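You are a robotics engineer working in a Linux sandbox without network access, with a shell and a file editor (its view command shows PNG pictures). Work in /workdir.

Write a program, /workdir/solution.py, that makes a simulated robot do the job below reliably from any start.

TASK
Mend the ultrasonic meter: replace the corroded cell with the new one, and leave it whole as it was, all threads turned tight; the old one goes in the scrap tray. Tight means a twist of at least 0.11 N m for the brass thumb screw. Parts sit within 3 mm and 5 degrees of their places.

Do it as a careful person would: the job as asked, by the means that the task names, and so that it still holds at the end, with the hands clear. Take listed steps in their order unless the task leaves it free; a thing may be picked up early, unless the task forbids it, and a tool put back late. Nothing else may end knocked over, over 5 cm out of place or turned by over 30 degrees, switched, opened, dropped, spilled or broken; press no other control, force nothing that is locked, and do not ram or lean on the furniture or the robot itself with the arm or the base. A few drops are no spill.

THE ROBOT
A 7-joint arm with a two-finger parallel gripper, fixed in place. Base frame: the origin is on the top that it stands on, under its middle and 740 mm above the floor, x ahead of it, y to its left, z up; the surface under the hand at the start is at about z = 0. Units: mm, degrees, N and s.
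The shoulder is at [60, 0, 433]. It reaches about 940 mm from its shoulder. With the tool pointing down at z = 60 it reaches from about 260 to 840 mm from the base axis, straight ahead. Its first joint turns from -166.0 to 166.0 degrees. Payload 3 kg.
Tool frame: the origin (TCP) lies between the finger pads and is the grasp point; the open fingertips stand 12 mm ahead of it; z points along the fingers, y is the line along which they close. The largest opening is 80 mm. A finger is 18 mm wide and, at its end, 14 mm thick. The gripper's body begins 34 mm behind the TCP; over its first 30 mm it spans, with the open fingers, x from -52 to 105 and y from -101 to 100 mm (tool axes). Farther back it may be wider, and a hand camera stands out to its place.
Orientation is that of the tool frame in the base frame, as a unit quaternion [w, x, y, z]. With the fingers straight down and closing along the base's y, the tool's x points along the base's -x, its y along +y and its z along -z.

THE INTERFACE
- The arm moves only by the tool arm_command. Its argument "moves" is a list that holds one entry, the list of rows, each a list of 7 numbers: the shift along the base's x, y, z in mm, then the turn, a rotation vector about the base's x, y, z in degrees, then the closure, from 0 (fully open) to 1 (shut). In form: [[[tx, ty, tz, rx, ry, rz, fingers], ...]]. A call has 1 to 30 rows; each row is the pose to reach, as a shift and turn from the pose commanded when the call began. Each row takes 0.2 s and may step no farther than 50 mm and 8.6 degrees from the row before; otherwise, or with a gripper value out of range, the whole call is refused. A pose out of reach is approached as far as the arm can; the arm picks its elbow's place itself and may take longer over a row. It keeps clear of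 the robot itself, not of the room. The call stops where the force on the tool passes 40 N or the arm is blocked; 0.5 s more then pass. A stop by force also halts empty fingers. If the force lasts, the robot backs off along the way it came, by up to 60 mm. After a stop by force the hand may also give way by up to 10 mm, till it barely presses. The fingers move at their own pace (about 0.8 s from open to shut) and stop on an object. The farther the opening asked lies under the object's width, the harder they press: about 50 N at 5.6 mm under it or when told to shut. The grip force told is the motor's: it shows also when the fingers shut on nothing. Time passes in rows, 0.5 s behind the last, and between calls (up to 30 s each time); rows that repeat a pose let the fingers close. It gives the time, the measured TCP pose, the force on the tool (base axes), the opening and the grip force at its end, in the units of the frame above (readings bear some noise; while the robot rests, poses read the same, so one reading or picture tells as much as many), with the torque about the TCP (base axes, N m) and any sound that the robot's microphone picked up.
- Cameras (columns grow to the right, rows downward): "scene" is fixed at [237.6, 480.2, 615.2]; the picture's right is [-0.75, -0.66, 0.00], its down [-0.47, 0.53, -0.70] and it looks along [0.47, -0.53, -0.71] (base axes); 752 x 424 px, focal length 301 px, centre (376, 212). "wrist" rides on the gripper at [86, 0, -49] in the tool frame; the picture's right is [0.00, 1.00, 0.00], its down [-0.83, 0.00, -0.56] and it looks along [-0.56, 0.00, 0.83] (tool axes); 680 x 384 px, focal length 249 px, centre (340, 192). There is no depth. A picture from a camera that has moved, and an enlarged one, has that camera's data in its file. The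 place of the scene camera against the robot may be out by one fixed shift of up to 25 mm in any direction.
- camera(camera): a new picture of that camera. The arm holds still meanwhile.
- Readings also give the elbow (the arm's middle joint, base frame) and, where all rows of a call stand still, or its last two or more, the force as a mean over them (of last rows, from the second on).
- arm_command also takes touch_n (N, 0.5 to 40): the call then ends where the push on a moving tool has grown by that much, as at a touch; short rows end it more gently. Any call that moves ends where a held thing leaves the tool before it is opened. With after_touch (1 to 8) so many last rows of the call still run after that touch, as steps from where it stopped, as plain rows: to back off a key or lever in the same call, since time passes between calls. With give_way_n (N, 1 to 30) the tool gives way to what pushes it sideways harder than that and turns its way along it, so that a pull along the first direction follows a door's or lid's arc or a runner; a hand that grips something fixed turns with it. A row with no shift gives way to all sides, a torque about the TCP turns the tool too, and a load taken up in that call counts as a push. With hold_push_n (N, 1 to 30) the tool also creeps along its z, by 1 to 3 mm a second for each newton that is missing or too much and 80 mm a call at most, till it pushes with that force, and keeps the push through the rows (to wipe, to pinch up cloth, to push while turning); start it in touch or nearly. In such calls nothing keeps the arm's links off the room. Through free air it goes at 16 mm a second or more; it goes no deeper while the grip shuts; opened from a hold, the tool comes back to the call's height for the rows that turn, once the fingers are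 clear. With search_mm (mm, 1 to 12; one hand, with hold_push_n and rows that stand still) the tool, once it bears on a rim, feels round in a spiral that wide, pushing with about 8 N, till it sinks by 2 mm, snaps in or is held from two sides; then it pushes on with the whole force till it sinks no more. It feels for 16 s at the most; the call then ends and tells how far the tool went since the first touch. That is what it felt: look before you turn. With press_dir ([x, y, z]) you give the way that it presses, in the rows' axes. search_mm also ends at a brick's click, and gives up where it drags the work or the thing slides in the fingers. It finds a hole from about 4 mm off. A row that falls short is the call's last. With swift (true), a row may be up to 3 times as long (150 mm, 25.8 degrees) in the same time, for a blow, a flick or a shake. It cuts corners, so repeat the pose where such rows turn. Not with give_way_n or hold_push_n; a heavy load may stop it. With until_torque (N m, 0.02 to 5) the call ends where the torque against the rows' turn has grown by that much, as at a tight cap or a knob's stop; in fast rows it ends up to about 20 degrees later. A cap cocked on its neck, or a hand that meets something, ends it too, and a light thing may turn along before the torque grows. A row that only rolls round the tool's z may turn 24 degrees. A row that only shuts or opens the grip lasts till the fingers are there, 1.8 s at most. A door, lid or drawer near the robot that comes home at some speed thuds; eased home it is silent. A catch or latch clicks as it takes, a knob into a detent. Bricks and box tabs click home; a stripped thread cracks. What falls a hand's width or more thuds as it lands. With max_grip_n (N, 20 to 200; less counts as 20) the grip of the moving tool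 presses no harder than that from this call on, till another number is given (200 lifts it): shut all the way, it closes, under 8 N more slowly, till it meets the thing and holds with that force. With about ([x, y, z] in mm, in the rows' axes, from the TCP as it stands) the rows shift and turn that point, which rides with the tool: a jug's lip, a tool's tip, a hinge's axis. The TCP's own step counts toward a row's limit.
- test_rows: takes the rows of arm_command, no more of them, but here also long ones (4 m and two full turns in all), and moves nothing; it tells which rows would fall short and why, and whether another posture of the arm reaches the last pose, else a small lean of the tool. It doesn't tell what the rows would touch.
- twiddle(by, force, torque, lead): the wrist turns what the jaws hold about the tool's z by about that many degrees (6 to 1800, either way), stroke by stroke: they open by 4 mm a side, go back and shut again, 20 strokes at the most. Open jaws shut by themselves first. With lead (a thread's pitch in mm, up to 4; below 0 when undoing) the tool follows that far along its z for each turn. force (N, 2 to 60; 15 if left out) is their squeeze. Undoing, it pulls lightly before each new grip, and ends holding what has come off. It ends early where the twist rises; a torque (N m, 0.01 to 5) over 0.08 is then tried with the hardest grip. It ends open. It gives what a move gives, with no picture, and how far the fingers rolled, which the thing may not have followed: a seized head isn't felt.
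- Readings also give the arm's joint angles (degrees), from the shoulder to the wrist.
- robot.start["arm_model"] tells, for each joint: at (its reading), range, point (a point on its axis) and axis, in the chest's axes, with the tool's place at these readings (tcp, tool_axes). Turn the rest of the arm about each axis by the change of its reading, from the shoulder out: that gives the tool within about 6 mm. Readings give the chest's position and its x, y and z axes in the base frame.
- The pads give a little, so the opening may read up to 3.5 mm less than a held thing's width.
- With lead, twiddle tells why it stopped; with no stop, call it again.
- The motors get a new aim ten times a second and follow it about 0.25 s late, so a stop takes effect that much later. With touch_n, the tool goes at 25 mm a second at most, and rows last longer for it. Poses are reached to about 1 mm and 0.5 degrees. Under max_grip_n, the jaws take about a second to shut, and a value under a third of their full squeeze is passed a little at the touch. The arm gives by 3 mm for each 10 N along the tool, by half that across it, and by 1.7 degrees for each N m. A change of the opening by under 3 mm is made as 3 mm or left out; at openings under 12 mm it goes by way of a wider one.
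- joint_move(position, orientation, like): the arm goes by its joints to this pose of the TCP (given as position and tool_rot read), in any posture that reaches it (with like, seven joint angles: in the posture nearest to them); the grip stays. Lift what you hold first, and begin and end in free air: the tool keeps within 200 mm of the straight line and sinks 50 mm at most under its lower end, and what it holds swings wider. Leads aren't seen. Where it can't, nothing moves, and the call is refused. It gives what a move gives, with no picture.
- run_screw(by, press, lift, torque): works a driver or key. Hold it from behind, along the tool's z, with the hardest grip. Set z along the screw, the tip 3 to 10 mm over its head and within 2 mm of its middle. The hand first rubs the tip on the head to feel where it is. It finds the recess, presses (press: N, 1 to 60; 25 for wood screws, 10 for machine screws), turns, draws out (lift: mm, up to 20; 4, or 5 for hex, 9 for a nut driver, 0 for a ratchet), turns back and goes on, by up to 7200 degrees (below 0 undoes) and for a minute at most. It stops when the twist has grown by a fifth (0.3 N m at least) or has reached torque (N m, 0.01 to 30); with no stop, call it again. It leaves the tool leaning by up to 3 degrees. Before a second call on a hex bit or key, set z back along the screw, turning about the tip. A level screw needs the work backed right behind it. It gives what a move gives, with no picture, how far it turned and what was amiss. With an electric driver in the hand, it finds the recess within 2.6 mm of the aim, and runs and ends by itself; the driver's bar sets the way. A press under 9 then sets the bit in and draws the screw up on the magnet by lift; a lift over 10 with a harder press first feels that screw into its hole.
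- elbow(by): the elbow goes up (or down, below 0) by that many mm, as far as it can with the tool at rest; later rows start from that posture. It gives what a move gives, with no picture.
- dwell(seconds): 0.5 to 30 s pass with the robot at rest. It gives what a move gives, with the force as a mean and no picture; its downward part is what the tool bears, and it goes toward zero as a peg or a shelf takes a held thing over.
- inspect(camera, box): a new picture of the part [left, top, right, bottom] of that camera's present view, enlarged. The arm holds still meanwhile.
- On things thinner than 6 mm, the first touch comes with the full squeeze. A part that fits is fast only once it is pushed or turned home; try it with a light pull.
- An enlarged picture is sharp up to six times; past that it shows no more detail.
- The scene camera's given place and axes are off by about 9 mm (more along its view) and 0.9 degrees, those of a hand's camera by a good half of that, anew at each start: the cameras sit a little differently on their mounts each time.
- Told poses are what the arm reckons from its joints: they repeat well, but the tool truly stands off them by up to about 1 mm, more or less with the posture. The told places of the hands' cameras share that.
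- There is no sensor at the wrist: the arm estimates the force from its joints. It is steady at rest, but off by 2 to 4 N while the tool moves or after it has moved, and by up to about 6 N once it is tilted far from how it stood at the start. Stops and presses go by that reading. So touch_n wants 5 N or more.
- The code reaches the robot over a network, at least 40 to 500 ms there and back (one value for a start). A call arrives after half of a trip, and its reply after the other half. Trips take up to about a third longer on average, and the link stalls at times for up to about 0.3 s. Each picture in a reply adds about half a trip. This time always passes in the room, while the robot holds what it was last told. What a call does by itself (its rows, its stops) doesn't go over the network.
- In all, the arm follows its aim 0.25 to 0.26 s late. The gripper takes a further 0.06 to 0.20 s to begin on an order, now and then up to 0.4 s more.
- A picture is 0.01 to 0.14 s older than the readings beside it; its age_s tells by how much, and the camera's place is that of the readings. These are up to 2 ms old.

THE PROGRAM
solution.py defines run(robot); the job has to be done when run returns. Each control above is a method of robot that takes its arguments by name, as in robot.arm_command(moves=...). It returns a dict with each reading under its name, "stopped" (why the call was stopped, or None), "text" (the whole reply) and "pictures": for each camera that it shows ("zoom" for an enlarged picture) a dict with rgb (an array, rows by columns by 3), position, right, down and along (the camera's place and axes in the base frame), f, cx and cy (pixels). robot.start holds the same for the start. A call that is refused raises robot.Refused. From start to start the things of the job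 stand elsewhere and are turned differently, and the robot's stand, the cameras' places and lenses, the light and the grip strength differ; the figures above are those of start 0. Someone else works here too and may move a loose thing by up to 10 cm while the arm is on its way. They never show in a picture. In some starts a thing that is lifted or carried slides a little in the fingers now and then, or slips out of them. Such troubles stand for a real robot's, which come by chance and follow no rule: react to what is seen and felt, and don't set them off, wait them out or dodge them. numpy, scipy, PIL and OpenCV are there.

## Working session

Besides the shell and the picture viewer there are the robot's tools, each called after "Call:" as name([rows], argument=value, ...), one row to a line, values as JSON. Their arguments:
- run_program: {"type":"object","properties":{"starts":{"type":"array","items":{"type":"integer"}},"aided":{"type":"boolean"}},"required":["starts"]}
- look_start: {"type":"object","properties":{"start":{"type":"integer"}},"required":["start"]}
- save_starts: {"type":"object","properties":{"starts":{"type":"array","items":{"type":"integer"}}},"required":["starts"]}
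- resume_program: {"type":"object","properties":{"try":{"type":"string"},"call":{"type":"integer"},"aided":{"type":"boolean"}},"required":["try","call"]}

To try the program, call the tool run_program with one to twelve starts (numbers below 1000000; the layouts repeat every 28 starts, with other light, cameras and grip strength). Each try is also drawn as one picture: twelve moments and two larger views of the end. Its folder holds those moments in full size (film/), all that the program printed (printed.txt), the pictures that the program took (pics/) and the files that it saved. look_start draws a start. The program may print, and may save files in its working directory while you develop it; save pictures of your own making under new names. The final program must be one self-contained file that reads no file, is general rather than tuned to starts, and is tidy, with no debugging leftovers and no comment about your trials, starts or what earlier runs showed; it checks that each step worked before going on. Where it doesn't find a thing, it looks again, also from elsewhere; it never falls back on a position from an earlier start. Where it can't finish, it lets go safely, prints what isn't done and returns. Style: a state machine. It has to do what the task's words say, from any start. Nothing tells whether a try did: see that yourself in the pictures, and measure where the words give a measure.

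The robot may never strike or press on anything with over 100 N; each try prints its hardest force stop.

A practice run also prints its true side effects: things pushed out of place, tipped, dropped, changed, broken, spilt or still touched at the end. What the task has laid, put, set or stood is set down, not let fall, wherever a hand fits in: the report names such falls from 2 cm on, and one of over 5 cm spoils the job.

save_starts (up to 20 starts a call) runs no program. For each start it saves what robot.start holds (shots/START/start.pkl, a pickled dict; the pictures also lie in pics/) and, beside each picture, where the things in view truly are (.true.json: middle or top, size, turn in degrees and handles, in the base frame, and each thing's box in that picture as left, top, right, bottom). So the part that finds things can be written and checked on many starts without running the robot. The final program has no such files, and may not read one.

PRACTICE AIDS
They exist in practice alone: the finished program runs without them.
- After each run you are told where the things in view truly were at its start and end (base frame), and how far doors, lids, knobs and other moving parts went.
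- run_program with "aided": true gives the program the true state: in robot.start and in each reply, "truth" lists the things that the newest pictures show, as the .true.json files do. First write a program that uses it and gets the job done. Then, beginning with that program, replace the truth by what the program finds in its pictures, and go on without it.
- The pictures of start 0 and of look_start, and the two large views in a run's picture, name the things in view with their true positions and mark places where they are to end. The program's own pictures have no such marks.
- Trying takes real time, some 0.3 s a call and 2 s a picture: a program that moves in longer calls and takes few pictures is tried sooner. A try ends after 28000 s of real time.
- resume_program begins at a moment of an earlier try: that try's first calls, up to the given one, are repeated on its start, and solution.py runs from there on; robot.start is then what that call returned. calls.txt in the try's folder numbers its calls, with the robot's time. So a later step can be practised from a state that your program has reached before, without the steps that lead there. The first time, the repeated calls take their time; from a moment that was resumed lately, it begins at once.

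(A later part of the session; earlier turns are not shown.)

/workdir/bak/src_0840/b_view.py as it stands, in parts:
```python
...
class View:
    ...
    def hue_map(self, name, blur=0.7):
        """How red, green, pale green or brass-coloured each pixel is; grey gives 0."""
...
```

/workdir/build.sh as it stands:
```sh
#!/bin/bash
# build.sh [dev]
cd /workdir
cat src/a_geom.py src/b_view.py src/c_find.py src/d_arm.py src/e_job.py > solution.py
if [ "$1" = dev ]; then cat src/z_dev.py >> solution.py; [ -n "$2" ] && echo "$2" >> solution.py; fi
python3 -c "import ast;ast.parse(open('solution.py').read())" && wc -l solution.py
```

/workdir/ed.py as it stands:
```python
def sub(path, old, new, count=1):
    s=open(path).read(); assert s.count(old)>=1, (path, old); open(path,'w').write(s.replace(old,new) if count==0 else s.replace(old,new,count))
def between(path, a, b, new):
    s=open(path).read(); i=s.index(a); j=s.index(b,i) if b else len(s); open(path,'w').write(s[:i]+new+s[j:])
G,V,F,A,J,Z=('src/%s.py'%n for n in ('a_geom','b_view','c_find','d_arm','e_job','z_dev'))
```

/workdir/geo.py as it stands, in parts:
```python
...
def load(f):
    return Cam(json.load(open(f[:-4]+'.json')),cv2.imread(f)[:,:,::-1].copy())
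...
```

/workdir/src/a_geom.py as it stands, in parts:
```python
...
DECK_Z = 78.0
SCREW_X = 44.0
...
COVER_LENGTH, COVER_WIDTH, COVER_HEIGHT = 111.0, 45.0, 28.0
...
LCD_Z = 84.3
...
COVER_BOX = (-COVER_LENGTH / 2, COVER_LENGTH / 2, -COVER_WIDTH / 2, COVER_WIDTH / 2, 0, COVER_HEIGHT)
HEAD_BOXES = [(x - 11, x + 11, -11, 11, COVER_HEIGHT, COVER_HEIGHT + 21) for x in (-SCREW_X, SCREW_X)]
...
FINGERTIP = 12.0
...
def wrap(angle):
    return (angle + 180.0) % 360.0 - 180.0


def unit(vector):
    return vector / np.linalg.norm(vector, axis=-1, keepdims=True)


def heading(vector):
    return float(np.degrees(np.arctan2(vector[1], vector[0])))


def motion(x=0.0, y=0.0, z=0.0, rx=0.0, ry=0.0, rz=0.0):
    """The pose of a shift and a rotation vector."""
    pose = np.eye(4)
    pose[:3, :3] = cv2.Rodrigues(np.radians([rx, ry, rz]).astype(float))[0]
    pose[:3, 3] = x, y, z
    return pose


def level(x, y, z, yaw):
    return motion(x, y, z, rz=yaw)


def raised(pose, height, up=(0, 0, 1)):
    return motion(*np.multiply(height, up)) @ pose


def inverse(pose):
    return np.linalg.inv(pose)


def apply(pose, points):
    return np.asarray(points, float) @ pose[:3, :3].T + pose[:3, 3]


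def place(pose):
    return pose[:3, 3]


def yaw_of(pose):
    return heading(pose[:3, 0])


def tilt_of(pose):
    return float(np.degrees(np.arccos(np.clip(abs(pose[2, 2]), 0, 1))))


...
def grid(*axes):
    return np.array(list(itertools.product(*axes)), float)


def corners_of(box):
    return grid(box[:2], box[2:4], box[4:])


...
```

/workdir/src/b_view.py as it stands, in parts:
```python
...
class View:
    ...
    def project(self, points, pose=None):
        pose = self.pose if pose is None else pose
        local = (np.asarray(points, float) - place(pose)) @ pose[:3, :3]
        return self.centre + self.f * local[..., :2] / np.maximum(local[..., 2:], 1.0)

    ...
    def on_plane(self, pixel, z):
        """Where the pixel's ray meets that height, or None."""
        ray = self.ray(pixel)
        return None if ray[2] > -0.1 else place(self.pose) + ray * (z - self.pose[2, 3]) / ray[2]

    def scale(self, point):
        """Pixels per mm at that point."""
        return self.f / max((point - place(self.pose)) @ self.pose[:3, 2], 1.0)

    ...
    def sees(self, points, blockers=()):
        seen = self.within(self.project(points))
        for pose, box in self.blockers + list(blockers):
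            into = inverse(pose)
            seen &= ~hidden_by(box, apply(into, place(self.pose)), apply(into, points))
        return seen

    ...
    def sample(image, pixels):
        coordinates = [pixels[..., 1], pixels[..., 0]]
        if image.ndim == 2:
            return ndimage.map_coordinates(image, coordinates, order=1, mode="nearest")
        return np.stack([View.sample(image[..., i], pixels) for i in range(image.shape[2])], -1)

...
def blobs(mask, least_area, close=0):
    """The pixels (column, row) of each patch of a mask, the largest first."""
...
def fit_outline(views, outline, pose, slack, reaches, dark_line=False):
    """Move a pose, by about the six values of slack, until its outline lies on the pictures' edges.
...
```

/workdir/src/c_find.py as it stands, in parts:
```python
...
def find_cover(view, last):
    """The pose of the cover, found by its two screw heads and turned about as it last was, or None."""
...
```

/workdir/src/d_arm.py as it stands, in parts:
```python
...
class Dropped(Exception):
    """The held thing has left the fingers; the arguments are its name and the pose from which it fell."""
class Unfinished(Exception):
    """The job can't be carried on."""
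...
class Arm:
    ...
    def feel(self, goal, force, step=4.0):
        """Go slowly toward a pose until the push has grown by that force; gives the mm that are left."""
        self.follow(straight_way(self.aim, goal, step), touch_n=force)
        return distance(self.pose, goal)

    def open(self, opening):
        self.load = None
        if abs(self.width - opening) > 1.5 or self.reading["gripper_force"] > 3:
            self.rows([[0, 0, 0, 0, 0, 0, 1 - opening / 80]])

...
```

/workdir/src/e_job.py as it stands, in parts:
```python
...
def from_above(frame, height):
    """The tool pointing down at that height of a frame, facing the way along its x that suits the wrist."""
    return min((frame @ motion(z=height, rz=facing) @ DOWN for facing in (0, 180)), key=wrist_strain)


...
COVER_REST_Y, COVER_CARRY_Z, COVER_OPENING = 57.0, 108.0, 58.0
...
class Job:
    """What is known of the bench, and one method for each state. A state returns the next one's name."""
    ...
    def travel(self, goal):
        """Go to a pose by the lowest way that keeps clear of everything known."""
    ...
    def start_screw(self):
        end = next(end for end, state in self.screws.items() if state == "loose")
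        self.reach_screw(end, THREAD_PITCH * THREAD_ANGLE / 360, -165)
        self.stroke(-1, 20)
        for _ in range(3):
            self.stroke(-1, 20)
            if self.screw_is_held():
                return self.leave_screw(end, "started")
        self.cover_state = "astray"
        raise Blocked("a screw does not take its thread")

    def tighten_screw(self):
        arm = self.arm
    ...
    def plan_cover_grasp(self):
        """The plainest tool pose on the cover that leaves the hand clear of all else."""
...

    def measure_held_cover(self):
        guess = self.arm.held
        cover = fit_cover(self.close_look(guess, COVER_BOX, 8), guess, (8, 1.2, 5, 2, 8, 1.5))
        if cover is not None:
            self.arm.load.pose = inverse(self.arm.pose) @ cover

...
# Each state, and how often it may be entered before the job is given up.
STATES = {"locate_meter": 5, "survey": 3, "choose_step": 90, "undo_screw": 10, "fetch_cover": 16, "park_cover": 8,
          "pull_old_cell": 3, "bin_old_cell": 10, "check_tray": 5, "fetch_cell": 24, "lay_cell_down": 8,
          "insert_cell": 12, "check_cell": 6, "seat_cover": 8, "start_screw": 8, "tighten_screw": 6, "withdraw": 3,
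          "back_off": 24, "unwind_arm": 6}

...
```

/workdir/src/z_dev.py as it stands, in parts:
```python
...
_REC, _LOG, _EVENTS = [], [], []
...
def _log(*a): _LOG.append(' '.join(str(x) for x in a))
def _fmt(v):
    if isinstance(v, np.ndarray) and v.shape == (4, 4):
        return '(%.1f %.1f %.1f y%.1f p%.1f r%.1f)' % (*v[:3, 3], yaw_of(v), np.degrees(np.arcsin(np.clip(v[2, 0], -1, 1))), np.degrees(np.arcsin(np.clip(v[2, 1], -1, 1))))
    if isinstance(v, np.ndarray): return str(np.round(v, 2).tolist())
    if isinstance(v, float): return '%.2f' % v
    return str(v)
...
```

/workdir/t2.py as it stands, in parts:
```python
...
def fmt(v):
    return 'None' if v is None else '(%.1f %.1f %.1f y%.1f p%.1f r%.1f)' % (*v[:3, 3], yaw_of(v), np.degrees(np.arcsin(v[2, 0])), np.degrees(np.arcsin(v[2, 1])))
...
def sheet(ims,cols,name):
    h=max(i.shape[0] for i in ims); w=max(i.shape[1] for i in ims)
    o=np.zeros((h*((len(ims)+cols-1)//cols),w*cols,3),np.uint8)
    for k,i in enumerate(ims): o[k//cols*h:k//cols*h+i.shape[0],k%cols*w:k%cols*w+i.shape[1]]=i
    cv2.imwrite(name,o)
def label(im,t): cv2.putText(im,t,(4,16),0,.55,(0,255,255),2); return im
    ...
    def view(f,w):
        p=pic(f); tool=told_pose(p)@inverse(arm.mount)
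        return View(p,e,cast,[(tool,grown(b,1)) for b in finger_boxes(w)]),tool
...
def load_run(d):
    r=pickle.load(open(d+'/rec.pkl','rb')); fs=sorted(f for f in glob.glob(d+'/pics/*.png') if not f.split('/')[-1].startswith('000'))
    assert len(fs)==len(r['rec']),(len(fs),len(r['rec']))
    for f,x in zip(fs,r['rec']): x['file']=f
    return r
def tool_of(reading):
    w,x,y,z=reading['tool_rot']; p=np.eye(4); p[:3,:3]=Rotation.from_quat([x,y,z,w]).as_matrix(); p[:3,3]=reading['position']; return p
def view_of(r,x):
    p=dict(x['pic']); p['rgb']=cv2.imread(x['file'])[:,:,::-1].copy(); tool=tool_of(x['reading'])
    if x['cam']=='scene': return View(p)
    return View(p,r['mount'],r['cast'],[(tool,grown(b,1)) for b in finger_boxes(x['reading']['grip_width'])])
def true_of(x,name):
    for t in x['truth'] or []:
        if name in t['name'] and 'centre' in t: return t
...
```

```bash
cd /workdir && cat > t20.py <<'E'
from t2 import *
# find_cover over recorded search pictures
import collections
res=collections.Counter()
for d in sorted(sum((glob.glob('runs/%s_start*'%a) for a in sys.argv[1:]),[])):
    r=load_run(d); seen=set()
    for x in r['rec']:
        if x['state']!='fetch_cover' or x['kind']!='camera': continue
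        t=true_of(x,'cover')
        if t is None: continue
        key=(tuple(t['centre']),tuple(np.round(np.array(x['reading']['position'])/25)),round(yaw_of(tool_of(x['reading']))/20))
        if key in seen: continue
        seen.add(key)
        v=view_of(r,x); t0=time.time(); c=find_cover(v,r['meter'])
        e=None if c is None else np.linalg.norm(apply(c,(0,0,14))-t['centre'])
        cls='side' if 80<t['tilt']<100 else 'other' if t['tilt']>=100 else 'up'
        ok='none' if c is None else 'ok' if e<12 and abs(tilt_of(c)-t['tilt'])<20 else 'WRONG'
        res[cls,ok]+=1
        if cls=='side' or (ok!='ok' and cls=='up'): print(d[5:],x['n'],cls,ok,fmt(c),t['centre'],t['tilt'],'e%.1f'%(e or 0),'%.1fs'%(time.time()-t0))
print(sorted(res.items()))
E
python3 - <<'E'
from ed import *
between(F,'def find_cover(view, last):',None,'''def find_cover(view, last):
    """The pose of the cover, found by its two screw heads and turned about as it last was, or None."""
    head_z = COVER_HEIGHT + 11
    rests = [(0, head_z, (6, 6, 0.2, 0.2, 0.2, 5))]  # roll, the heads' height over the ground, slack
    rests += [(roll, COVER_WIDTH / 2, (6, 0.5, 6, 1, 5, 0.5)) for roll in (-90, 90)]
    eye, fits = place(view.pose), []
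    spots = [view.on_plane((pixels.min(0) + pixels.max(0)) / 2, 0)
             for pixels in blobs(view.hue_map("brass") > 0.075, 12, close=3)[:8]]
    for a, b in itertools.combinations([spot for spot in spots if spot is not None], 2):
        middle = eye + ((a + b) / 2 - eye) * 2 * SCREW_X / max(np.linalg.norm(a - b), 1.0)
        if not 5 < middle[2] < 165:
            continue
        yaw, pixel = yaw_of(last) + wrap(2 * (heading(b - a) - yaw_of(last))) / 2, view.project(middle)
        resting = [(view.on_plane(pixel, z + height), roll, slack, 0.05)
                   for roll, height, slack in rests for z in (0, DECK_Z, LCD_Z) if abs(middle[2] - height - z) < 20]
        tipped = [(middle, roll, (6, 6, 6, 6, 5, 5), 0) for roll in (0, -18, 18)]
        for point, roll, slack, favour in resting + tipped:
            guess = level(*point, yaw) @ motion(rx=roll) @ motion(z=-head_z)
            pose, share = fit_outline([view], cover_outline, guess, slack, (6, 3, 1.5, 1))
            heads = apply(pose, (0, 0, head_z))
            if np.linalg.norm(view.project(heads) - pixel) < 7 * view.scale(heads) and abs(heads - middle)[2] < 20:
                fits.append((pose, share + favour))
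    pose, share = max(fits, key=lambda fit: fit[1], default=(None, 0))
    return pose if share > 0.55 else None
''')
E
tail -c 300 src/c_find.py; head -5 src/d_arm.py; python3 t20.py 050 2>&1 | tail -60
```

```text
e, (0, 0, head_z))
            if np.linalg.norm(view.project(heads) - pixel) < 7 * view.scale(heads) and abs(heads - middle)[2] < 20:
                fits.append((pose, share + favour))
    pose, share = max(fits, key=lambda fit: fit[1], default=(None, 0))
    return pose if share > 0.55 else None


# ---------------------------------------------------------------- the arm

class Blocked(Exception):
050_start532 208 side ok (539.3 167.1 107.4 y179.4 p0.2 r-89.7) [539.0, 154.0, 107.0] 90 e1.0 1.7s
050_start534 166 up WRONG (533.3 279.8 100.7 y-178.8 p0.9 r-6.5) [540.0, 279.0, 104.0] 18 e12.5 0.6s
050_start536 94 side ok (475.1 220.0 106.9 y-135.2 p0.2 r-89.8) [485.0, 210.0, 107.0] 90 e0.1 1.9s
050_start536 96 side ok (475.1 219.8 106.5 y-135.1 p0.1 r-89.8) [485.0, 210.0, 107.0] 90 e0.4 2.4s
050_start536 103 side ok (477.0 219.7 107.0 y-135.2 p-0.0 r-89.9) [487.0, 209.0, 107.0] 90 e0.8 2.0s
050_start536 105 side WRONG (442.1 249.8 99.9 y-134.7 p-0.8 r-4.8) [487.0, 209.0, 107.0] 90 e59.9 0.5s
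050_start536 109 side ok (477.1 219.9 106.7 y-135.1 p-0.1 r-89.7) [487.0, 209.0, 107.0] 90 e1.0 2.4s
050_start536 111 side WRONG (505.6 221.2 10.7 y-146.8 p18.5 r30.8) [487.0, 209.0, 107.0] 90 e89.3 0.8s
050_start536 114 side WRONG (457.4 250.0 77.0 y-134.1 p-1.6 r-10.5) [487.0, 209.0, 107.0] 90 e50.7 1.2s
050_start536 118 side ok (477.1 220.0 106.7 y-135.0 p-0.0 r-89.9) [487.0, 209.0, 107.0] 90 e1.2 2.2s
050_start536 121 side ok (477.1 219.6 106.8 y-135.1 p-0.1 r-89.9) [487.0, 209.0, 107.0] 90 e0.7 4.0s
050_start536 123 side WRONG (457.8 201.8 26.1 y-134.7 p-1.0 r13.2) [487.0, 209.0, 107.0] 90 e74.6 0.5s
050_start536 126 side WRONG (462.1 207.9 32.7 y-134.0 p-2.1 r17.4) [487.0, 209.0, 107.0] 90 e67.2 0.8s
050_start536 136 side ok (476.9 220.0 106.9 y-135.1 p-0.1 r-89.8) [487.0, 209.0, 107.0] 90 e1.1 4.2s
050_start536 142 side ok (476.9 220.2 107.0 y-135.0 p-0.2 r-89.8) [487.0, 209.0, 107.0] 90 e1.3 3.5s
050_start536 144 side none None [487.0, 209.0, 107.0] 90 e0.0 0.4s
050_start536 146 side ok (477.2 219.9 106.7 y-135.3 p-0.1 r-89.8) [487.0, 209.0, 107.0] 90 e1.0 2.0s
050_start536 148 side ok (477.7 220.6 107.4 y-135.2 p1.1 r-88.9) [487.0, 209.0, 107.0] 90 e1.9 1.8s
050_start536 150 side ok (477.5 219.8 107.3 y-135.1 p0.8 r-89.0) [487.0, 209.0, 107.0] 90 e1.1 1.7s
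050_start536 152 side ok (477.1 219.9 106.9 y-134.9 p-0.1 r-89.9) [487.0, 209.0, 107.0] 90 e1.0 1.8s
050_start536 154 side ok (477.2 219.5 107.0 y-134.9 p-0.0 r-89.5) [487.0, 209.0, 107.0] 90 e0.7 2.7s
050_start536 172 side ok (482.9 224.4 106.6 y-134.2 p-0.2 r-89.8) [493.0, 214.0, 107.0] 90 e0.7 3.5s
050_start541 94 side ok (489.9 266.6 101.6 y179.9 p1.1 r-88.9) [490.0, 254.0, 107.0] 90 e5.5 1.8s
050_start541 96 side ok (489.5 267.2 107.0 y-180.0 p0.8 r-89.1) [490.0, 254.0, 107.0] 90 e1.0 1.5s
050_start541 98 side ok (489.7 267.1 106.4 y-179.8 p-0.0 r-89.6) [490.0, 254.0, 107.0] 90 e1.2 1.1s
050_start541 102 side ok (489.8 266.8 106.5 y-179.6 p0.3 r-89.7) [490.0, 254.0, 107.0] 90 e1.3 2.0s
050_start541 104 side ok (487.5 266.9 107.8 y-179.7 p-1.8 r-88.2) [490.0, 254.0, 107.0] 90 e2.8 1.0s
050_start541 106 side ok (489.6 267.2 106.5 y-179.8 p0.0 r-89.3) [490.0, 254.0, 107.0] 90 e1.2 1.1s
050_start541 115 side ok (491.2 272.8 106.3 y-178.4 p0.3 r-89.7) [492.0, 260.0, 107.0] 90 e1.5 1.6s
050_start541 126 side none None [492.0, 257.0, 107.0] 90 e0.0 0.9s
050_start541 128 side WRONG (466.9 266.8 25.2 y-175.6 p-4.8 r13.4) [492.0, 257.0, 107.0] 90 e74.3 1.1s
050_start541 131 side WRONG (454.7 240.2 106.3 y-178.1 p0.5 r89.4) [492.0, 257.0, 107.0] 90 e37.9 4.3s
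050_start541 135 side WRONG (487.6 225.8 84.4 y-178.5 p-0.1 r-0.0) [492.0, 257.0, 107.0] 90 e32.7 1.6s
050_start541 139 side none None [492.0, 257.0, 107.0] 90 e0.0 2.2s
050_start541 141 side WRONG (464.0 307.7 100.4 y180.0 p0.0 r-89.9) [492.0, 257.0, 107.0] 90 e46.6 1.4s
050_start541 143 side WRONG (482.9 210.3 108.2 y-179.7 p1.1 r-10.7) [492.0, 257.0, 107.0] 90 e52.3 0.5s
050_start541 147 side none None [492.0, 257.0, 107.0] 90 e0.0 1.9s
050_start541 149 side none None [492.0, 257.0, 107.0] 90 e0.0 2.3s
050_start541 151 side none None [492.0, 257.0, 107.0] 90 e0.0 0.1s
050_start541 153 side none None [492.0, 257.0, 107.0] 90 e0.0 2.4s
050_start541 155 side none None [492.0, 257.0, 107.0] 90 e0.0 0.8s
050_start541 157 side none None [492.0, 257.0, 107.0] 90 e0.0 0.1s
050_start541 159 side none None [492.0, 257.0, 107.0] 90 e0.0 0.2s
050_start541 162 side none None [492.0, 257.0, 107.0] 90 e0.0 0.1s
050_start541 164 side none None [492.0, 257.0, 107.0] 90 e0.0 0.0s
050_start541 166 side WRONG (515.1 248.7 -0.0 y-179.2 p0.0 r0.0) [492.0, 257.0, 107.0] 90 e96.2 2.5s
050_start541 169 side WRONG (463.7 268.5 8.7 y179.9 p6.3 r17.5) [492.0, 257.0, 107.0] 90 e90.6 5.6s
050_start541 172 side WRONG (446.4 293.7 62.4 y179.8 p5.0 r-1.6) [492.0, 257.0, 107.0] 90 e65.0 6.4s
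050_start541 175 side none None [492.0, 257.0, 107.0] 90 e0.0 5.3s
050_start541 177 side none None [492.0, 257.0, 107.0] 90 e0.0 1.3s
050_start541 179 side none None [492.0, 257.0, 107.0] 90 e0.0 0.9s
050_start541 181 side WRONG (500.7 296.0 102.8 y179.8 p5.9 r-8.2) [492.0, 257.0, 107.0] 90 e39.5 2.3s
050_start541 186 side none None [492.0, 257.0, 107.0] 90 e0.0 0.5s
050_start541 188 side none None [492.0, 257.0, 107.0] 90 e0.0 1.4s
050_start541 190 side none None [492.0, 257.0, 107.0] 90 e0.0 0.0s
050_start541 192 side none None [492.0, 257.0, 107.0] 90 e0.0 1.4s
050_start541 208 side WRONG (451.0 -210.6 -10.3 y138.1 p0.8 r16.3) [492.0, 257.0, 107.0] 90 e477.8 3.4s
050_start541 211 side none None [492.0, 257.0, 107.0] 90 e0.0 0.0s
050_start541 215 side none None [492.0, 257.0, 107.0] 90 e0.0 0.0s
[(('side', 'WRONG'), 15), (('side', 'none'), 21), (('side', 'ok'), 37), (('up', 'WRONG'), 2), (('up', 'ok'), 31)]
```

```bash
cd /workdir && sed -n 1,138p src/b_view.py
```

```text
# ---------------------------------------------------------------- pictures

def told_pose(picture):
    """The camera's pose as the robot tells it: x to the right, y down, z along the view."""
    left, _, right = np.linalg.svd(np.array([picture["right"], picture["down"], picture["along"]], float).T)
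    pose = np.eye(4)
    pose[:3, :3], pose[:3, 3] = left @ right, picture["position"]
    return pose


def colour_cast(rgb):
    """The tint of the picture's grey things, as a gain for each channel."""
    pixels = rgb[::4, ::4].reshape(-1, 3).astype(float)
    pixels = pixels[(pixels.min(1) > 35) & (pixels.max(1) < 245)]
    if len(pixels) < 50:
        return np.ones(3)
    return np.median(pixels / pixels.mean(1, keepdims=True), 0)


class View:
    """A picture with its camera. The blockers are (pose, box) pairs that may hide things in it."""

    def __init__(self, picture, mount_error=np.zeros(6), cast=None, blockers=()):
        self.told = told_pose(picture)
        self.pose = self.told @ motion(*mount_error)
        self.f = picture["f"]
        self.centre = np.array([picture["cx"], picture["cy"]]) - 0.5
        self.rgb = np.asarray(picture["rgb"])
        self.size = np.array(self.rgb.shape[1::-1])
        self.cast = colour_cast(self.rgb) if cast is None else cast
        self.colour = (self.rgb / self.cast).astype(np.float32)
        self.grey = self.colour.mean(2)
        self.blockers = list(blockers)
        self.hue_map = cache(self._hue_map)

    def project(self, points, pose=None):
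        pose = self.pose if pose is None else pose
        local = (np.asarray(points, float) - place(pose)) @ pose[:3, :3]
        return self.centre + self.f * local[..., :2] / np.maximum(local[..., 2:], 1.0)

    def ray(self, pixel):
        return unit(self.pose[:3, :3] @ np.append((np.asarray(pixel) - self.centre) / self.f, 1.0))

    def on_plane(self, pixel, z):
        """Where the pixel's ray meets that height, or None."""
        ray = self.ray(pixel)
        return None if ray[2] > -0.1 else place(self.pose) + ray * (z - self.pose[2, 3]) / ray[2]

    def scale(self, point):
        """Pixels per mm at that point."""
        return self.f / max((point - place(self.pose)) @ self.pose[:3, 2], 1.0)

    def within(self, pixels, border=2.0):
        return ((pixels >= border) & (pixels <= self.size - 1 - border)).all(-1)

    def sees(self, points, blockers=()):
        seen = self.within(self.project(points))
        for pose, box in self.blockers + list(blockers):
            into = inverse(pose)
            seen &= ~hidden_by(box, apply(into, place(self.pose)), apply(into, points))
        return seen

    def unblocked(self, border=0):
        """The pixels that lie more than border pixels from the blockers and the picture's edge."""
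        mask = np.ones(self.grey.shape, np.uint8)
        for pose, box in self.blockers:
            outline = cv2.convexHull(self.project(apply(pose, corners_of(box))).astype(np.int32))
            cv2.fillConvexPoly(mask, outline, 0)
        return cv2.erode(mask, np.ones((2 * border + 1,) * 2, np.uint8), borderValue=0) > 0

    @staticmethod
    def sample(image, pixels):
        coordinates = [pixels[..., 1], pixels[..., 0]]
        if image.ndim == 2:
            return ndimage.map_coordinates(image, coordinates, order=1, mode="nearest")
        return np.stack([View.sample(image[..., i], pixels) for i in range(image.shape[2])], -1)

    def _hue_map(self, name, blur=0.7):
        """How red, green, brown, pale green or brass-coloured each pixel is; grey gives 0 or less."""
        r, g, b = cv2.split(cv2.GaussianBlur(self.colour, (0, 0), blur))
        total = r + g + b + 25.0
        if name == "red":
            return (r - g - np.abs(g - b)) / total
        if name == "green":
            return (g - np.maximum(r, b)) / total
        if name == "brown":
            return 2.1 * (g - b - np.maximum(0.14 * (r - g), 2 * (g - r))) / total
        if name == "pale green":
            return (2 * g - r - b) / total
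        return (g - b - 0.8 * np.abs(0.78 * r - g)) / total


def blobs(mask, least_area, close=0):
    """The pixels (column, row) of each patch of a mask, the largest first."""
    mask = mask.astype(np.uint8)
    joined = cv2.morphologyEx(mask, cv2.MORPH_CLOSE, np.ones((close, close), np.uint8)) if close > 1 else mask
    _, labels, stats, _ = cv2.connectedComponentsWithStats(joined)
    found = []
    for label in np.argsort(-stats[1:, cv2.CC_STAT_AREA]) + 1:
        x, y, w, h, area = stats[label]
        if area < least_area:
            break
        rows, columns = np.nonzero(labels[y:y + h, x:x + w] == label)
        found.append(np.stack([columns + x, rows + y], 1).astype(float))
    return found


def trace(view, points, tangents, reach, dark_line=False):
    """Look across a predicted outline, up to reach mm to each side, for its edge or dark line.

    Gives the pixels found, the normals in the picture, and which points gave a result.
    """
    pixels = view.project(points)
    along = unit(view.project(points + 0.1 * tangents) - pixels + 1e-12)
    normals = along[:, ::-1] * (-1, 1)
    scale = view.scale(points.mean(0))
    half = int(np.clip(reach * scale, 3, 60)) + 2
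    offsets = np.arange(-half, half + 0.1, 0.5)
    spread = np.linspace(-1, 1, 5) * np.clip(0.7 * scale, 1.0, 4.0)
    probes = (pixels[:, None, None] + offsets[:, None, None] * normals[:, None, None]
              + spread[:, None] * along[:, None, None])
    if dark_line:
        profile = view.sample(view.grey, probes).mean(2)
        width = 2 * np.clip(0.45 * scale, 1.0, 3.0)
        strength = ndimage.gaussian_filter1d(profile, width, 1, order=2, mode="nearest") * width ** 2
    else:
        profile = view.sample(view.colour, probes).mean(2)
        slope = ndimage.gaussian_filter1d(profile, 2.2, 1, order=1, mode="nearest")
        strength = np.linalg.norm(slope, axis=2) * 2.2
    peaks = (strength[:, 1:-1] >= strength[:, :-2]) & (strength[:, 1:-1] > strength[:, 2:])
    merit = np.sqrt(np.maximum(strength[:, 1:-1], 0)) * np.exp(-0.7 * (offsets[1:-1] / half) ** 2) * peaks
    best, each = merit.argmax(1) + 1, np.arange(len(points))
    before, at, after = (strength[each, best + i] for i in (-1, 0, 1))
    offset = offsets[best] + 0.25 * (before - after) / np.minimum(before - 2 * at + after, -1e-6)
    found = pixels + np.clip(offset, -half, half)[:, None] * normals
    return found, normals, (merit.max(1) > 0) & (at > 3.0) & view.within(found, 3)
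```

```bash
cd /workdir && cat > t21.py <<'E'
from t2 import *
def evenness(view,pose):
    eye=apply(inverse(pose),place(view.pose)); even=[]
    xs=np.linspace(-50,50,15)
    faces=[grid(xs,range(-18,19,6),[COVER_HEIGHT])]*int(eye[2]>COVER_HEIGHT+5)
    faces+=[grid(xs,[s*COVER_WIDTH/2],range(5,24,6)) for s in (-1,1) if s*eye[1]>COVER_WIDTH/2+15]
    for f in faces:
        p=apply(pose,f); p=p[view.sees(p,[(pose,b) for b in HEAD_BOXES])]
        if len(p)<5: continue
        g=view.sample(view.grey,view.project(p)); even+=list(np.abs(g-np.median(g))<0.15*np.median(g))
    return np.mean(even) if even else 0
out=[]
for d in sorted(sum((glob.glob('runs/%s_start*'%a) for a in sys.argv[1:]),[])):
    r=load_run(d); seen=set()
    for x in r['rec']:
        if x['state']!='fetch_cover' or x['kind']!='camera': continue
        t=true_of(x,'cover')
        if t is None: continue
        key=(tuple(t['centre']),tuple(np.round(np.array(x['reading']['position'])/25)),round(yaw_of(tool_of(x['reading']))/20))
        if key in seen: continue
        seen.add(key)
        v=view_of(r,x); c=find_cover(v,r['meter'])
        if c is None: continue
        e=np.linalg.norm(apply(c,(0,0,14))-t['centre'])
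        _,sh=fit_outline([v],cover_outline,c,(.1,)*6,(1,))
        out.append((e<15 and abs(tilt_of(c)-t['tilt'])<20,sh,evenness(v,c),e,d[5:],x['n'],t['tilt']))
pickle.dump(out,open('t21.pkl','wb'))
for ok in (True,False):
    o=[x for x in out if x[0]==ok]
    print(ok,len(o),'share',np.round(np.percentile([x[1] for x in o],[0,5,25,50,75,95,100]),2),'even',np.round(np.percentile([x[2] for x in o],[0,5,25,50,75,95,100]),2))
    for x in sorted(o,key=lambda x:x[2]*(1 if ok else -1))[:10]: print('   %.2f %.2f e%.0f'%x[1:4],*x[4:])
E
python3 t21.py 048 049 050
```

```text
True 110 share [0.52 0.72 0.82 0.86 0.92 0.99 1.  ] even [0.87 0.88 0.92 0.95 0.98 1.   1.  ]
   0.77 0.87 e1 048_start504 138 0
   0.96 0.87 e3 049_start534 93 11
   0.78 0.87 e12 050_start534 166 18
   0.75 0.88 e1 049_start533 115 0
   0.73 0.88 e1 050_start540 114 0
   0.85 0.88 e1 048_start510 141 0
   1.00 0.88 e1 049_start534 140 0
   0.99 0.90 e1 050_start539 169 0
   0.79 0.90 e8 050_start540 186 0
   0.84 0.90 e1 050_start540 202 0
False 28 share [0.38 0.46 0.53 0.62 0.69 0.78 0.8 ] even [0.04 0.09 0.21 0.29 0.5  0.9  1.  ]
   0.80 1.00 e10 049_start534 208 120
   0.62 0.90 e4 049_start534 216 120
   0.52 0.90 e20 049_start535 115 0
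   0.74 0.87 e478 050_start541 208 90
   0.78 0.72 e56 049_start532 141 163
   0.49 0.61 e49 049_start532 144 163
   0.71 0.60 e55 049_start532 165 163
   0.54 0.46 e38 050_start541 131 90
   0.77 0.43 e153 049_start534 254 120
   0.58 0.40 e33 050_start541 135 90
```

```bash
cd /workdir && python3 - <<'E'
from ed import *
sub(F,'def find_cover(view, last):','''def cover_evenness(view, pose):
    """The share of the cover's top and sides, as they would show at that pose, that has its face's shade."""
    eye, along, even = apply(inverse(pose), place(view.pose)), np.linspace(-50, 50, 15), []
    faces = [grid(along, range(-18, 19, 6), [COVER_HEIGHT])] if eye[2] > COVER_HEIGHT + 5 else []
    faces += [grid(along, [y], range(5, 24, 6)) for y in COVER_BOX[2:4] if eye[1] / y > 1.7]
    for face in faces:
        points = apply(pose, face)
        shades = view.sample(view.grey, view.project(points))[view.sees(points, [(pose, box) for box in HEAD_BOXES])]
        if len(shades) > 4:
            even += list(np.abs(shades - np.median(shades)) < 0.15 * np.median(shades))
    return np.mean(even) if even else 0.0


def find_cover(view, last):''')
sub(F,'''            if np.linalg.norm(view.project(heads) - pixel) < 7 * view.scale(heads) and abs(heads - middle)[2] < 20:
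''','''            if (np.linalg.norm(view.project(heads) - pixel) < 7 * view.scale(heads) and abs(heads - middle)[2] < 20
                    and cover_evenness(view, pose) > 0.75):
''')
sub(J,'''            self.cover_state = "astray"
        self.travel(raised(self.plan_cover_grasp(), 45''','''            self.cover_state = "astray"
        if tilt_of(self.things["cover"]) > 60:
            return "right_cover"
        self.travel(raised(self.plan_cover_grasp(), 45''')
sub(J,'''    def measure_held_cover(self):''','''    def right_cover(self):
        """Tip a cover that lies on its side back onto its rim, with one fingertip against its top."""
        arm, cover = self.arm, self.things["cover"]
        tool = from_above(level(*apply(cover, (0, 0, 6)), yaw_of(cover)), COVER_WIDTH / 2 + 2)
        self.travel(raised(tool, 25))
        if arm.feel(tool, 9) < 4:
            arm.feel(raised(tool, -42, cover[:3, 2]), 10)
        return "back_off"

    def measure_held_cover(self):''')
sub(J,'''"fetch_cover": 16, "park_cover": 8,
          "pull_old_cell": 3, "bin_old_cell": 10, "check_tray": 5, "fetch_cell": 24, "lay_cell_down": 8,
          "insert_cell": 12, "check_cell": 6, "seat_cover": 8, "start_screw": 8, "tighten_screw": 6, "withdraw": 3,
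          "back_off": 24, "unwind_arm": 6}''','''"fetch_cover": 16, "park_cover": 8,
          "pull_old_cell": 3, "bin_old_cell": 10, "check_tray": 5, "fetch_cell": 24, "lay_cell_down": 8,
          "insert_cell": 12, "check_cell": 6, "seat_cover": 8, "start_screw": 8, "tighten_screw": 6, "withdraw": 3,
          "back_off": 24, "right_cover": 4, "unwind_arm": 6}''')
E
python3 t20.py 048 049 050 2>&1 | grep -v "side none\|side ok" | tail -20
cat > x_side.py <<'E'

import random,os; _R=random.Random(os.urandom(8))
STATES.update(fetch_cover=40,park_cover=20,seat_cover=20,back_off=60,right_cover=12)
_N=[]; _ec=Job.ease_cover
def _tip(self,goal):
    arm=self.arm
    if goal[2,3]>100 and len(_N)<5 and (not _EVENTS[-2:-1]==['fC'] or True) and tilt_of(arm.load.pose)<5:
        _N.append(1)
        _ec(self,self.meter@motion(y=_R.uniform(26,36),z=_R.uniform(108,113)))
        _EVENTS.append('[drop]'); pose=arm.held; arm.open(52); _log('     DROP',_fmt(inverse(self.meter)@pose)); raise Dropped('cover',pose)
    _ec(self,goal)
Job.ease_cover=_tip
def _end(self): raise Unfinished('test over')
Job.pull_old_cell=_end
E
./build.sh dev "$(cat x_side.py)"
```

```text
049_start536 178 up none None [465.0, 227.0, 101.0] 27 e0.0 0.3s
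049_start536 181 up none None [465.0, 227.0, 101.0] 27 e0.0 0.0s
049_start536 183 up none None [465.0, 227.0, 101.0] 27 e0.0 0.0s
049_start536 185 up none None [465.0, 227.0, 101.0] 27 e0.0 0.7s
049_start536 187 up none None [465.0, 227.0, 101.0] 27 e0.0 0.0s
049_start536 189 up none None [465.0, 227.0, 101.0] 27 e0.0 0.6s
049_start536 193 up none None [465.0, 227.0, 101.0] 27 e0.0 0.7s
049_start536 195 up none None [465.0, 227.0, 101.0] 27 e0.0 0.5s
049_start536 197 up none None [465.0, 227.0, 101.0] 27 e0.0 0.9s
049_start536 199 up none None [465.0, 227.0, 101.0] 27 e0.0 1.1s
049_start536 232 up none None [465.0, 227.0, 101.0] 27 e0.0 1.1s
049_start536 234 up none None [465.0, 227.0, 101.0] 27 e0.0 0.2s
049_start536 447 up none None [465.0, 227.0, 101.0] 27 e0.0 0.6s
049_start536 449 up none None [465.0, 227.0, 101.0] 27 e0.0 0.3s
049_start536 451 up none None [465.0, 227.0, 101.0] 27 e0.0 0.4s
050_start532 94 up WRONG (539.5 147.9 78.2 y-178.1 p0.1 r-0.0) [538.0, 152.0, 104.0] 16 e12.6 2.0s
050_start534 166 up WRONG (533.3 279.8 100.7 y-178.8 p0.9 r-6.5) [540.0, 279.0, 104.0] 18 e12.5 0.6s
050_start541 169 side WRONG (450.5 -152.5 7.9 y133.2 p1.0 r0.6) [492.0, 257.0, 107.0] 90 e420.3 5.1s
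050_start541 208 side WRONG (451.0 -210.6 -10.3 y138.1 p0.8 r16.3) [492.0, 257.0, 107.0] 90 e477.8 3.8s
[(('other', 'WRONG'), 3), (('other', 'none'), 16), (('side', 'WRONG'), 2), (('side', 'none'), 34), (('side', 'ok'), 37), (('up', 'WRONG'), 4), (('up', 'none'), 21), (('up', 'ok'), 70)]
1803 solution.py
```

Call:
run_program(starts=[532,536,541,543], aided=true)

```text
start 532: the program ran to its end; ended at 440 s after 214 calls; force stops 0; side effects: none; picture: runs/051_start532/film.png
truly, at the start (base frame, mm): white battery cover middle [540.0, 192.0, 92.0], turned 180.0 degrees; new cell middle [378.0, 320.0, 9.0], turned -49.0 degrees; brass thumb screw middle [584.0, 192.0, 97.0], turned -180.0 degrees; brass thumb screw middle [496.0, 192.0, 97.0], turned -180.0 degrees; scrap tray top [770.0, 70.0, 4.0], turned 0.0 degrees; leaflet middle [461.0, -140.0, 133.0], turned 178.0 degrees; scrap tray middle [770.0, 70.0, 15.0], turned 180.0 degrees
truly, at the end (base frame, mm): white battery cover middle [539.0, 143.0, 110.0], turned 180.0 degrees; new cell middle [378.0, 320.0, 9.0], turned -49.0 degrees; brass thumb screw middle [584.0, 139.0, 107.0], turned -9.0 degrees; brass thumb screw middle [496.0, 139.0, 107.0], turned -14.0 degrees; corroded cell middle [540.0, 192.0, 91.0], turned 180.0 degrees; scrap tray top [770.0, 70.0, 4.0], turned 0.0 degrees; scrap tray middle [770.0, 70.0, 15.0], turned 180.0 degrees; leaflet middle [461.0, -140.0, 133.0], turned 178.0 degrees
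Stopped: the cover was not found. Not done: the old cell is not in the scrap tray; the new cell is not in the meter; the cover is not on the meter; the thumb screws are not tight.
L S u u fC pC [drop] !Dropped(cover) BACK fC pC [drop] !Dropped(cover) BACK fC pC [drop] !Dropped(cover) BACK fC pC [drop] !Dropped(cover) BACK fC pC [drop] !Dropped(cover) BACK fC right_cover BACK fC !Blocked(the fingers find no room at the cover) BACK fC unseen fC unseen fC !Blocked(the fingers met something on the way down) BACK fC !Unfinished(the cover was not found)

start 536: the program ran to its end; ended at 312 s after 178 calls; force stops 0; side effects: none; picture: runs/051_start536/film.png
truly, at the start (base frame, mm): white battery cover middle [458.0, 235.0, 92.0], turned -135.0 degrees; new cell middle [250.0, 278.0, 9.0], turned 114.0 degrees; brass thumb screw middle [489.0, 266.0, 97.0], turned -135.0 degrees; brass thumb screw middle [427.0, 204.0, 97.0], turned -135.0 degrees; scrap tray top [707.0, 311.0, 4.0], turned 45.0 degrees; leaflet middle [703.0, 11.0, 133.0], turned -139.0 degrees
truly, at the end (base frame, mm): white battery cover middle [499.0, 194.0, 98.0], turned -135.0 degrees; new cell middle [250.0, 278.0, 9.0], turned 114.0 degrees; brass thumb screw middle [530.0, 225.0, 108.0], turned 66.0 degrees; brass thumb screw middle [468.0, 163.0, 108.0], turned 64.0 degrees; corroded cell middle [458.0, 235.0, 91.0], turned -135.0 degrees; scrap tray top [707.0, 311.0, 4.0], turned 45.0 degrees; leaflet middle [703.0, 11.0, 133.0], turned -139.0 degrees; scrap tray middle [707.0, 311.0, 15.0], turned -135.0 degrees
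Stopped: test over. Not done: the old cell is not in the scrap tray; the new cell is not in the meter; the cover is not on the meter; the thumb screws are not tight.
L S u u fC pC [drop] !Dropped(cover) BACK fC pC [drop] !Dropped(cover) BACK fC pC [drop] !Dropped(cover) BACK fC pC [drop] !Dropped(cover) BACK fC pC [drop] !Dropped(cover) BACK fC pC pull !Unfinished(test over)

start 541: the program ran to its end; ended at 286 s after 130 calls; force stops 0; side effects: none; picture: runs/051_start541/film.png
truly, at the start (base frame, mm): white battery cover middle [490.0, 292.0, 92.0], turned 180.0 degrees; new cell middle [310.0, 410.0, 9.0], turned -10.0 degrees; brass thumb screw middle [534.0, 292.0, 97.0], turned -180.0 degrees; brass thumb screw middle [446.0, 292.0, 97.0], turned -180.0 degrees; scrap tray top [720.0, 170.0, 4.0], turned 0.0 degrees
truly, at the end (base frame, mm): white battery cover middle [489.0, 235.0, 98.0], turned 180.0 degrees; new cell middle [310.0, 410.0, 9.0], turned -10.0 degrees; brass thumb screw middle [533.0, 236.0, 108.0], turned 19.0 degrees; brass thumb screw middle [445.0, 236.0, 108.0], turned 19.0 degrees; corroded cell middle [490.0, 292.0, 91.0], turned 180.0 degrees; scrap tray top [720.0, 170.0, 4.0], turned 0.0 degrees; leaflet middle [448.0, -46.0, 133.0], turned -177.0 degrees; scrap tray middle [720.0, 170.0, 15.0], turned 180.0 degrees
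Stopped: test over. Not done: the old cell is not in the scrap tray; the new cell is not in the meter; the cover is not on the meter; the thumb screws are not tight.
L S u u fC pC [drop] !Dropped(cover) BACK fC pC [drop] !Dropped(cover) BACK fC pC pull !Unfinished(test over)

start 543: the program ran to its end; ended at 345 s after 174 calls; force stops 0; side effects: none; picture: runs/051_start543/film.png
truly, at the start (base frame, mm): white battery cover middle [158.0, 490.0, 92.0], turned -90.0 degrees; new cell middle [184.0, 333.0, 12.0], turned -27.0 degrees; brass thumb screw middle [158.0, 534.0, 97.0], turned -90.0 degrees; brass thumb screw middle [158.0, 446.0, 97.0], turned -90.0 degrees; scrap tray top [280.0, 720.0, 4.0], turned 90.0 degrees
truly, at the end (base frame, mm): white battery cover middle [216.0, 490.0, 98.0], turned -90.0 degrees; new cell middle [184.0, 333.0, 12.0], turned -27.0 degrees; brass thumb screw middle [215.0, 534.0, 108.0], turned 112.0 degrees; brass thumb screw middle [216.0, 446.0, 108.0], turned 112.0 degrees; corroded cell middle [158.0, 490.0, 91.0], turned -90.0 degrees; scrap tray top [280.0, 720.0, 4.0], turned 90.0 degrees; leaflet middle [475.0, 431.0, 133.0], turned -81.0 degrees; scrap tray middle [280.0, 720.0, 15.0], turned -90.0 degrees
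Stopped: test over. Not done: the old cell is not in the scrap tray; the new cell is not in the meter; the cover is not on the meter; the thumb screws are not tight.
L S u u fC pC [drop] !Dropped(cover) BACK fC !Dropped(cover) BACK fC pC [drop] !Dropped(cover) BACK fC pC [drop] !Dropped(cover) BACK fC pC [drop] !Dropped(cover) BACK fC pC pull !Unfinished(test over)
```

```bash
cd /workdir && grep -v ' lcd \| pull rise\|screw   ' runs/051_start532/log.txt | tac | awk '/DROP/{print; exit} {print}' | tac | head -30 | cut -c1-200; for s in 532 536 541 543; do grep -A4 DROP runs/051_start$s/log.txt | grep 'DROP\|find_cover' | sed 's/.*TRUE//' | paste - - | cut -c1-150; done; python3 - <<'E'
from t2 import *
r=load_run('runs/051_start532')
ims=[]
xs=[x for x in r['rec'] if x['state']=='fetch_cover']
k=next(i for i,x in enumerate(xs) if (true_of(x,'cover') or {}).get('tilt',0)>60)
for x in xs[k:k+6]:
    ims.append(label(cv2.imread(x['file']),'#%d %s'%(x['n'],(true_of(x,'cover') or {}).get('tilt'))))
sheet([cv2.resize(i,None,fx=.75,fy=.75,interpolation=cv2.INTER_AREA) for i in ims],3,'pics/t.png')
E
```

```text
     DROP (0.1 25.9 111.0 y-0.1 p-0.1 r-0.2)
       !! Dropped ('cover',) at ['park_cover:1455', 'set_cover_down:1440', '_tip:1799']
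 310.1 == back_off (call 154)
 311.8 == fetch_cover (call 155)
 314.6 find_cover (538.8 164.9 107.3 y179.4 p-0.1 r-89.6)   TRUE ery cover [539.0, 152.0, 107.0] y180.0 t90
 314.6 == right_cover (call 158)
 325.8 == back_off (call 161)
 327.6 == fetch_cover (call 162)
 329.2 find_cover (539.7 149.8 76.4 y-179.1 p-5.5 r4.1)   TRUE ery cover [539.0, 174.0, 105.0] y180.0 t57
 331.8 fit_cover (530.6 147.4 68.3 y178.4 p8.4 r5.3) guess (539.7 149.8 76.4 y-179.1 p-5.5 r4.1)   TRUE ery cover [539.0, 174.0, 105.0] y180.0 t57
       !! Blocked ('the fingers find no room at the cover',) at ['fetch_cover:1394', 'plan_cover_grasp:1380']
 331.8 == back_off (call 166)
 335.7 == fetch_cover (call 167)
 337.3 find_cover (538.1 148.6 82.0 y-179.2 p-7.2 r4.0)   TRUE ery cover [539.0, 174.0, 105.0] y180.0 t57
 340.1 fit_cover None guess (538.1 148.6 82.0 y-179.2 p-7.2 r4.0)   TRUE ery cover [539.0, 174.0, 105.0] y180.0 t57
 340.1 == fetch_cover (call 171)
 343.9 find_cover (535.2 151.9 93.7 y-179.9 p-2.0 r-0.1)   TRUE ery cover [539.0, 174.0, 105.0] y180.0 t57
 346.8 fit_cover None guess (535.2 151.9 93.7 y-179.9 p-2.0 r-0.1)   TRUE ery cover [539.0, 174.0, 105.0] y180.0 t57
 346.8 == fetch_cover (call 175)
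 351.3 find_cover (535.6 151.0 84.3 y-179.9 p-0.3 r-0.0)   TRUE ery cover [539.0, 174.0, 105.0] y180.0 t57
 354.3 fit_cover (536.0 152.2 76.2 y-179.4 p-3.5 r-0.2) guess (535.6 151.0 84.3 y-179.9 p-0.3 r-0.0)   TRUE ery cover [539.0, 174.0, 105.0] y180.0 t57
     #181 arm_command t358.9 p[548.6, 154.3, 128.6] F[0.2, 0.2, 3.1] w58.2 g1.0 J7 -37 stopped in row 3: the force on the tool changed by as much as was aske 
       !! Blocked ('the fingers met something on the way down',) at ['fetch_cover:1397', 'take:1204']
 358.9 == back_off (call 181)
 360.7 == fetch_cover (call 182)
 362.1 find_cover None   TRUE ery cover [539.0, 143.0, 110.0] y180.0 t134
 365.7 find_cover None   TRUE ery cover [539.0, 143.0, 110.0] y180.0 t134
 371.2 find_cover None   TRUE ery cover [539.0, 143.0, 110.0] y180.0 t134
 377.2 find_cover None   TRUE ery cover [539.0, 143.0, 110.0] y180.0 t134
 381.4 find_cover None   TRUE ery cover [539.0, 143.0, 110.0] y180.0 t134
     DROP (-0.3 27.9 109.0 y0.2 p-0.3 r-0.3)	 ery cover [540.0, 157.0, 104.0] y180.0 t17
     DROP (-0.0 30.4 112.9 y0.0 p0.0 r0.0)	 ery cover [541.0, 153.0, 104.0] y178.0 t16
     DROP (-0.5 32.0 111.5 y-0.3 p0.1 r0.1)	 ery cover [540.0, 154.0, 104.0] y180.0 t16
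     DROP (0.1 35.6 108.5 y0.1 p-0.2 r0.1)	 ery cover [538.0, 142.0, 98.0] y-176.0 t0
     DROP (0.1 25.9 111.0 y-0.1 p-0.1 r-0.2)	 ery cover [539.0, 152.0, 107.0] y180.0 t90
     DROP (0.3 30.7 110.7 y0.1 p0.0 r-0.4)	 ery cover [487.0, 206.0, 102.0] y-135.0 t11
     DROP (-0.1 35.3 112.1 y-0.1 p-0.1 r0.2)	 ery cover [488.0, 205.0, 102.0] y-136.0 t11
     DROP (-0.2 31.7 108.4 y-0.3 p-0.0 r0.2)	 ery cover [481.0, 212.0, 104.0] y-135.0 t18
     DROP (-0.1 27.1 112.8 y-0.2 p0.1 r-0.0)	 ery cover [489.0, 203.0, 102.0] y-133.0 t12
     DROP (0.0 30.9 110.5 y0.1 p0.1 r0.1)	 ery cover [480.0, 213.0, 105.0] y-135.0 t19
     DROP (-0.4 32.9 110.4 y0.0 p-0.2 r-0.0)	 ery cover [490.0, 251.0, 102.0] y-179.0 t11
     DROP (0.1 34.9 108.3 y-0.2 p0.2 r-0.2)	 ery cover [487.0, 252.0, 98.0] y180.0 t0
     DROP (0.2 27.5 110.7 y0.0 p-0.0 r0.0)	 ery cover [190.0, 491.0, 104.0] y-89.0 t18
     DROP (-0.0 27.3 109.6 y-0.1 p0.1 r-0.2)	 ery cover [203.0, 489.0, 101.0] y-91.0 t9
     DROP (0.4 29.3 111.8 y-0.3 p-0.0 r-0.2)	 ery cover [197.0, 489.0, 98.0] y-89.0 t0
     DROP (0.2 26.9 110.4 y0.1 p-0.0 r0.2)	 ery cover [200.0, 491.0, 98.0] y-89.0 t0
```

View /workdir/pics/t.png

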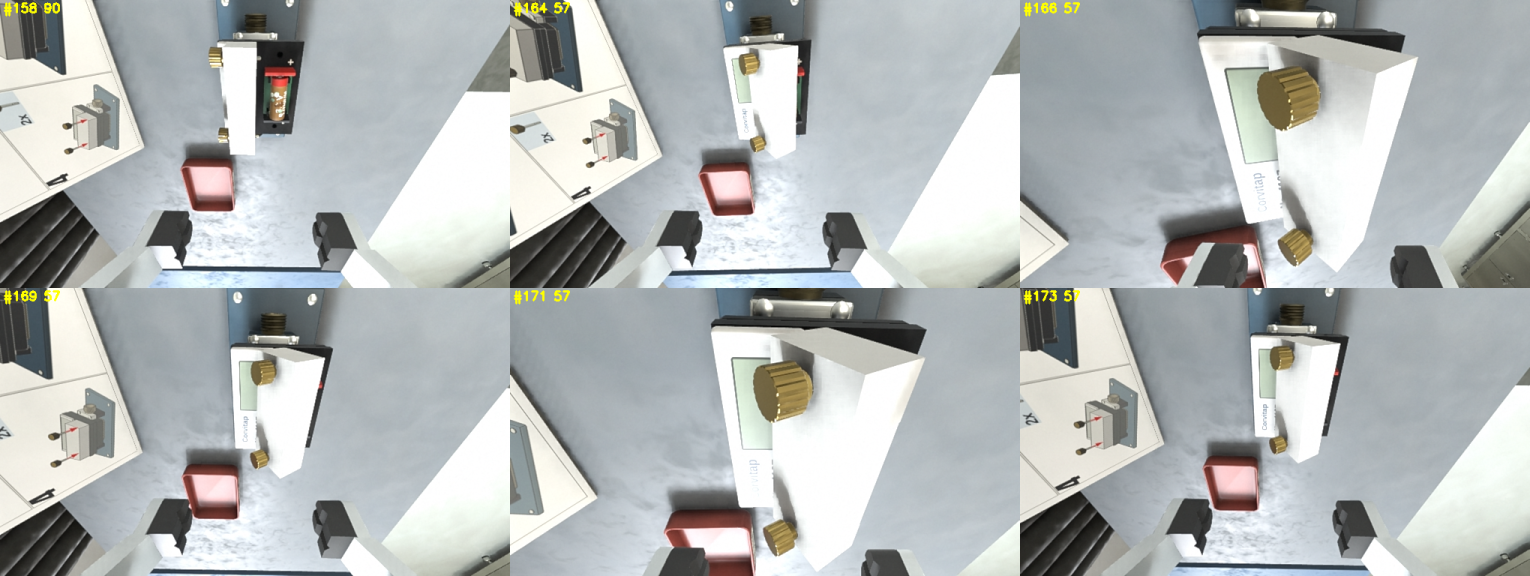

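```bash
cd /workdir && python3 - <<'E'
from ed import *
sub(F,'''for roll in (0, -18, 18)]''','''for roll in (0, -18, 18, -55, 55)]''')
between(J,'    def right_cover(self):','    def measure_held_cover','''    def right_cover(self):
        """Tip a cover that has fallen over back onto its rim, with one fingertip against its top."""
        arm, cover = self.arm, self.things["cover"]
        corners, back = apply(cover, corners_of(COVER_BOX)), unit(cover[:3, 2] * (1, 1, 0))
        middle = corners.mean(0)
        tool = from_above(level(*middle[:2], corners[:, 2].max(), yaw_of(cover)), FINGERTIP - 11)
        tool = raised(tool, ((corners - middle) @ back).max() + 5 - COVER_OPENING / 2, back)
        self.travel(raised(tool, 25))
        if arm.feel(tool, 9) < 4:
            arm.feel(raised(tool, -68, back), 10)
        return "back_off"

''')
sub(J,'''tilt_of(self.things["cover"]) > 60:''','''tilt_of(self.things["cover"]) > 42:''')
E
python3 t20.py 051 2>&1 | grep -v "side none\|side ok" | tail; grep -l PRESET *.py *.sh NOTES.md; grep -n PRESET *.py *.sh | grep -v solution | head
```

```text
[(('other', 'none'), 15), (('side', 'ok'), 1), (('up', 'ok'), 20)]
preset.py
solution.py
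preset.py:7:print('_PRESET=',{k:np.array(v,float).tolist() for k,v in P.items()})
```

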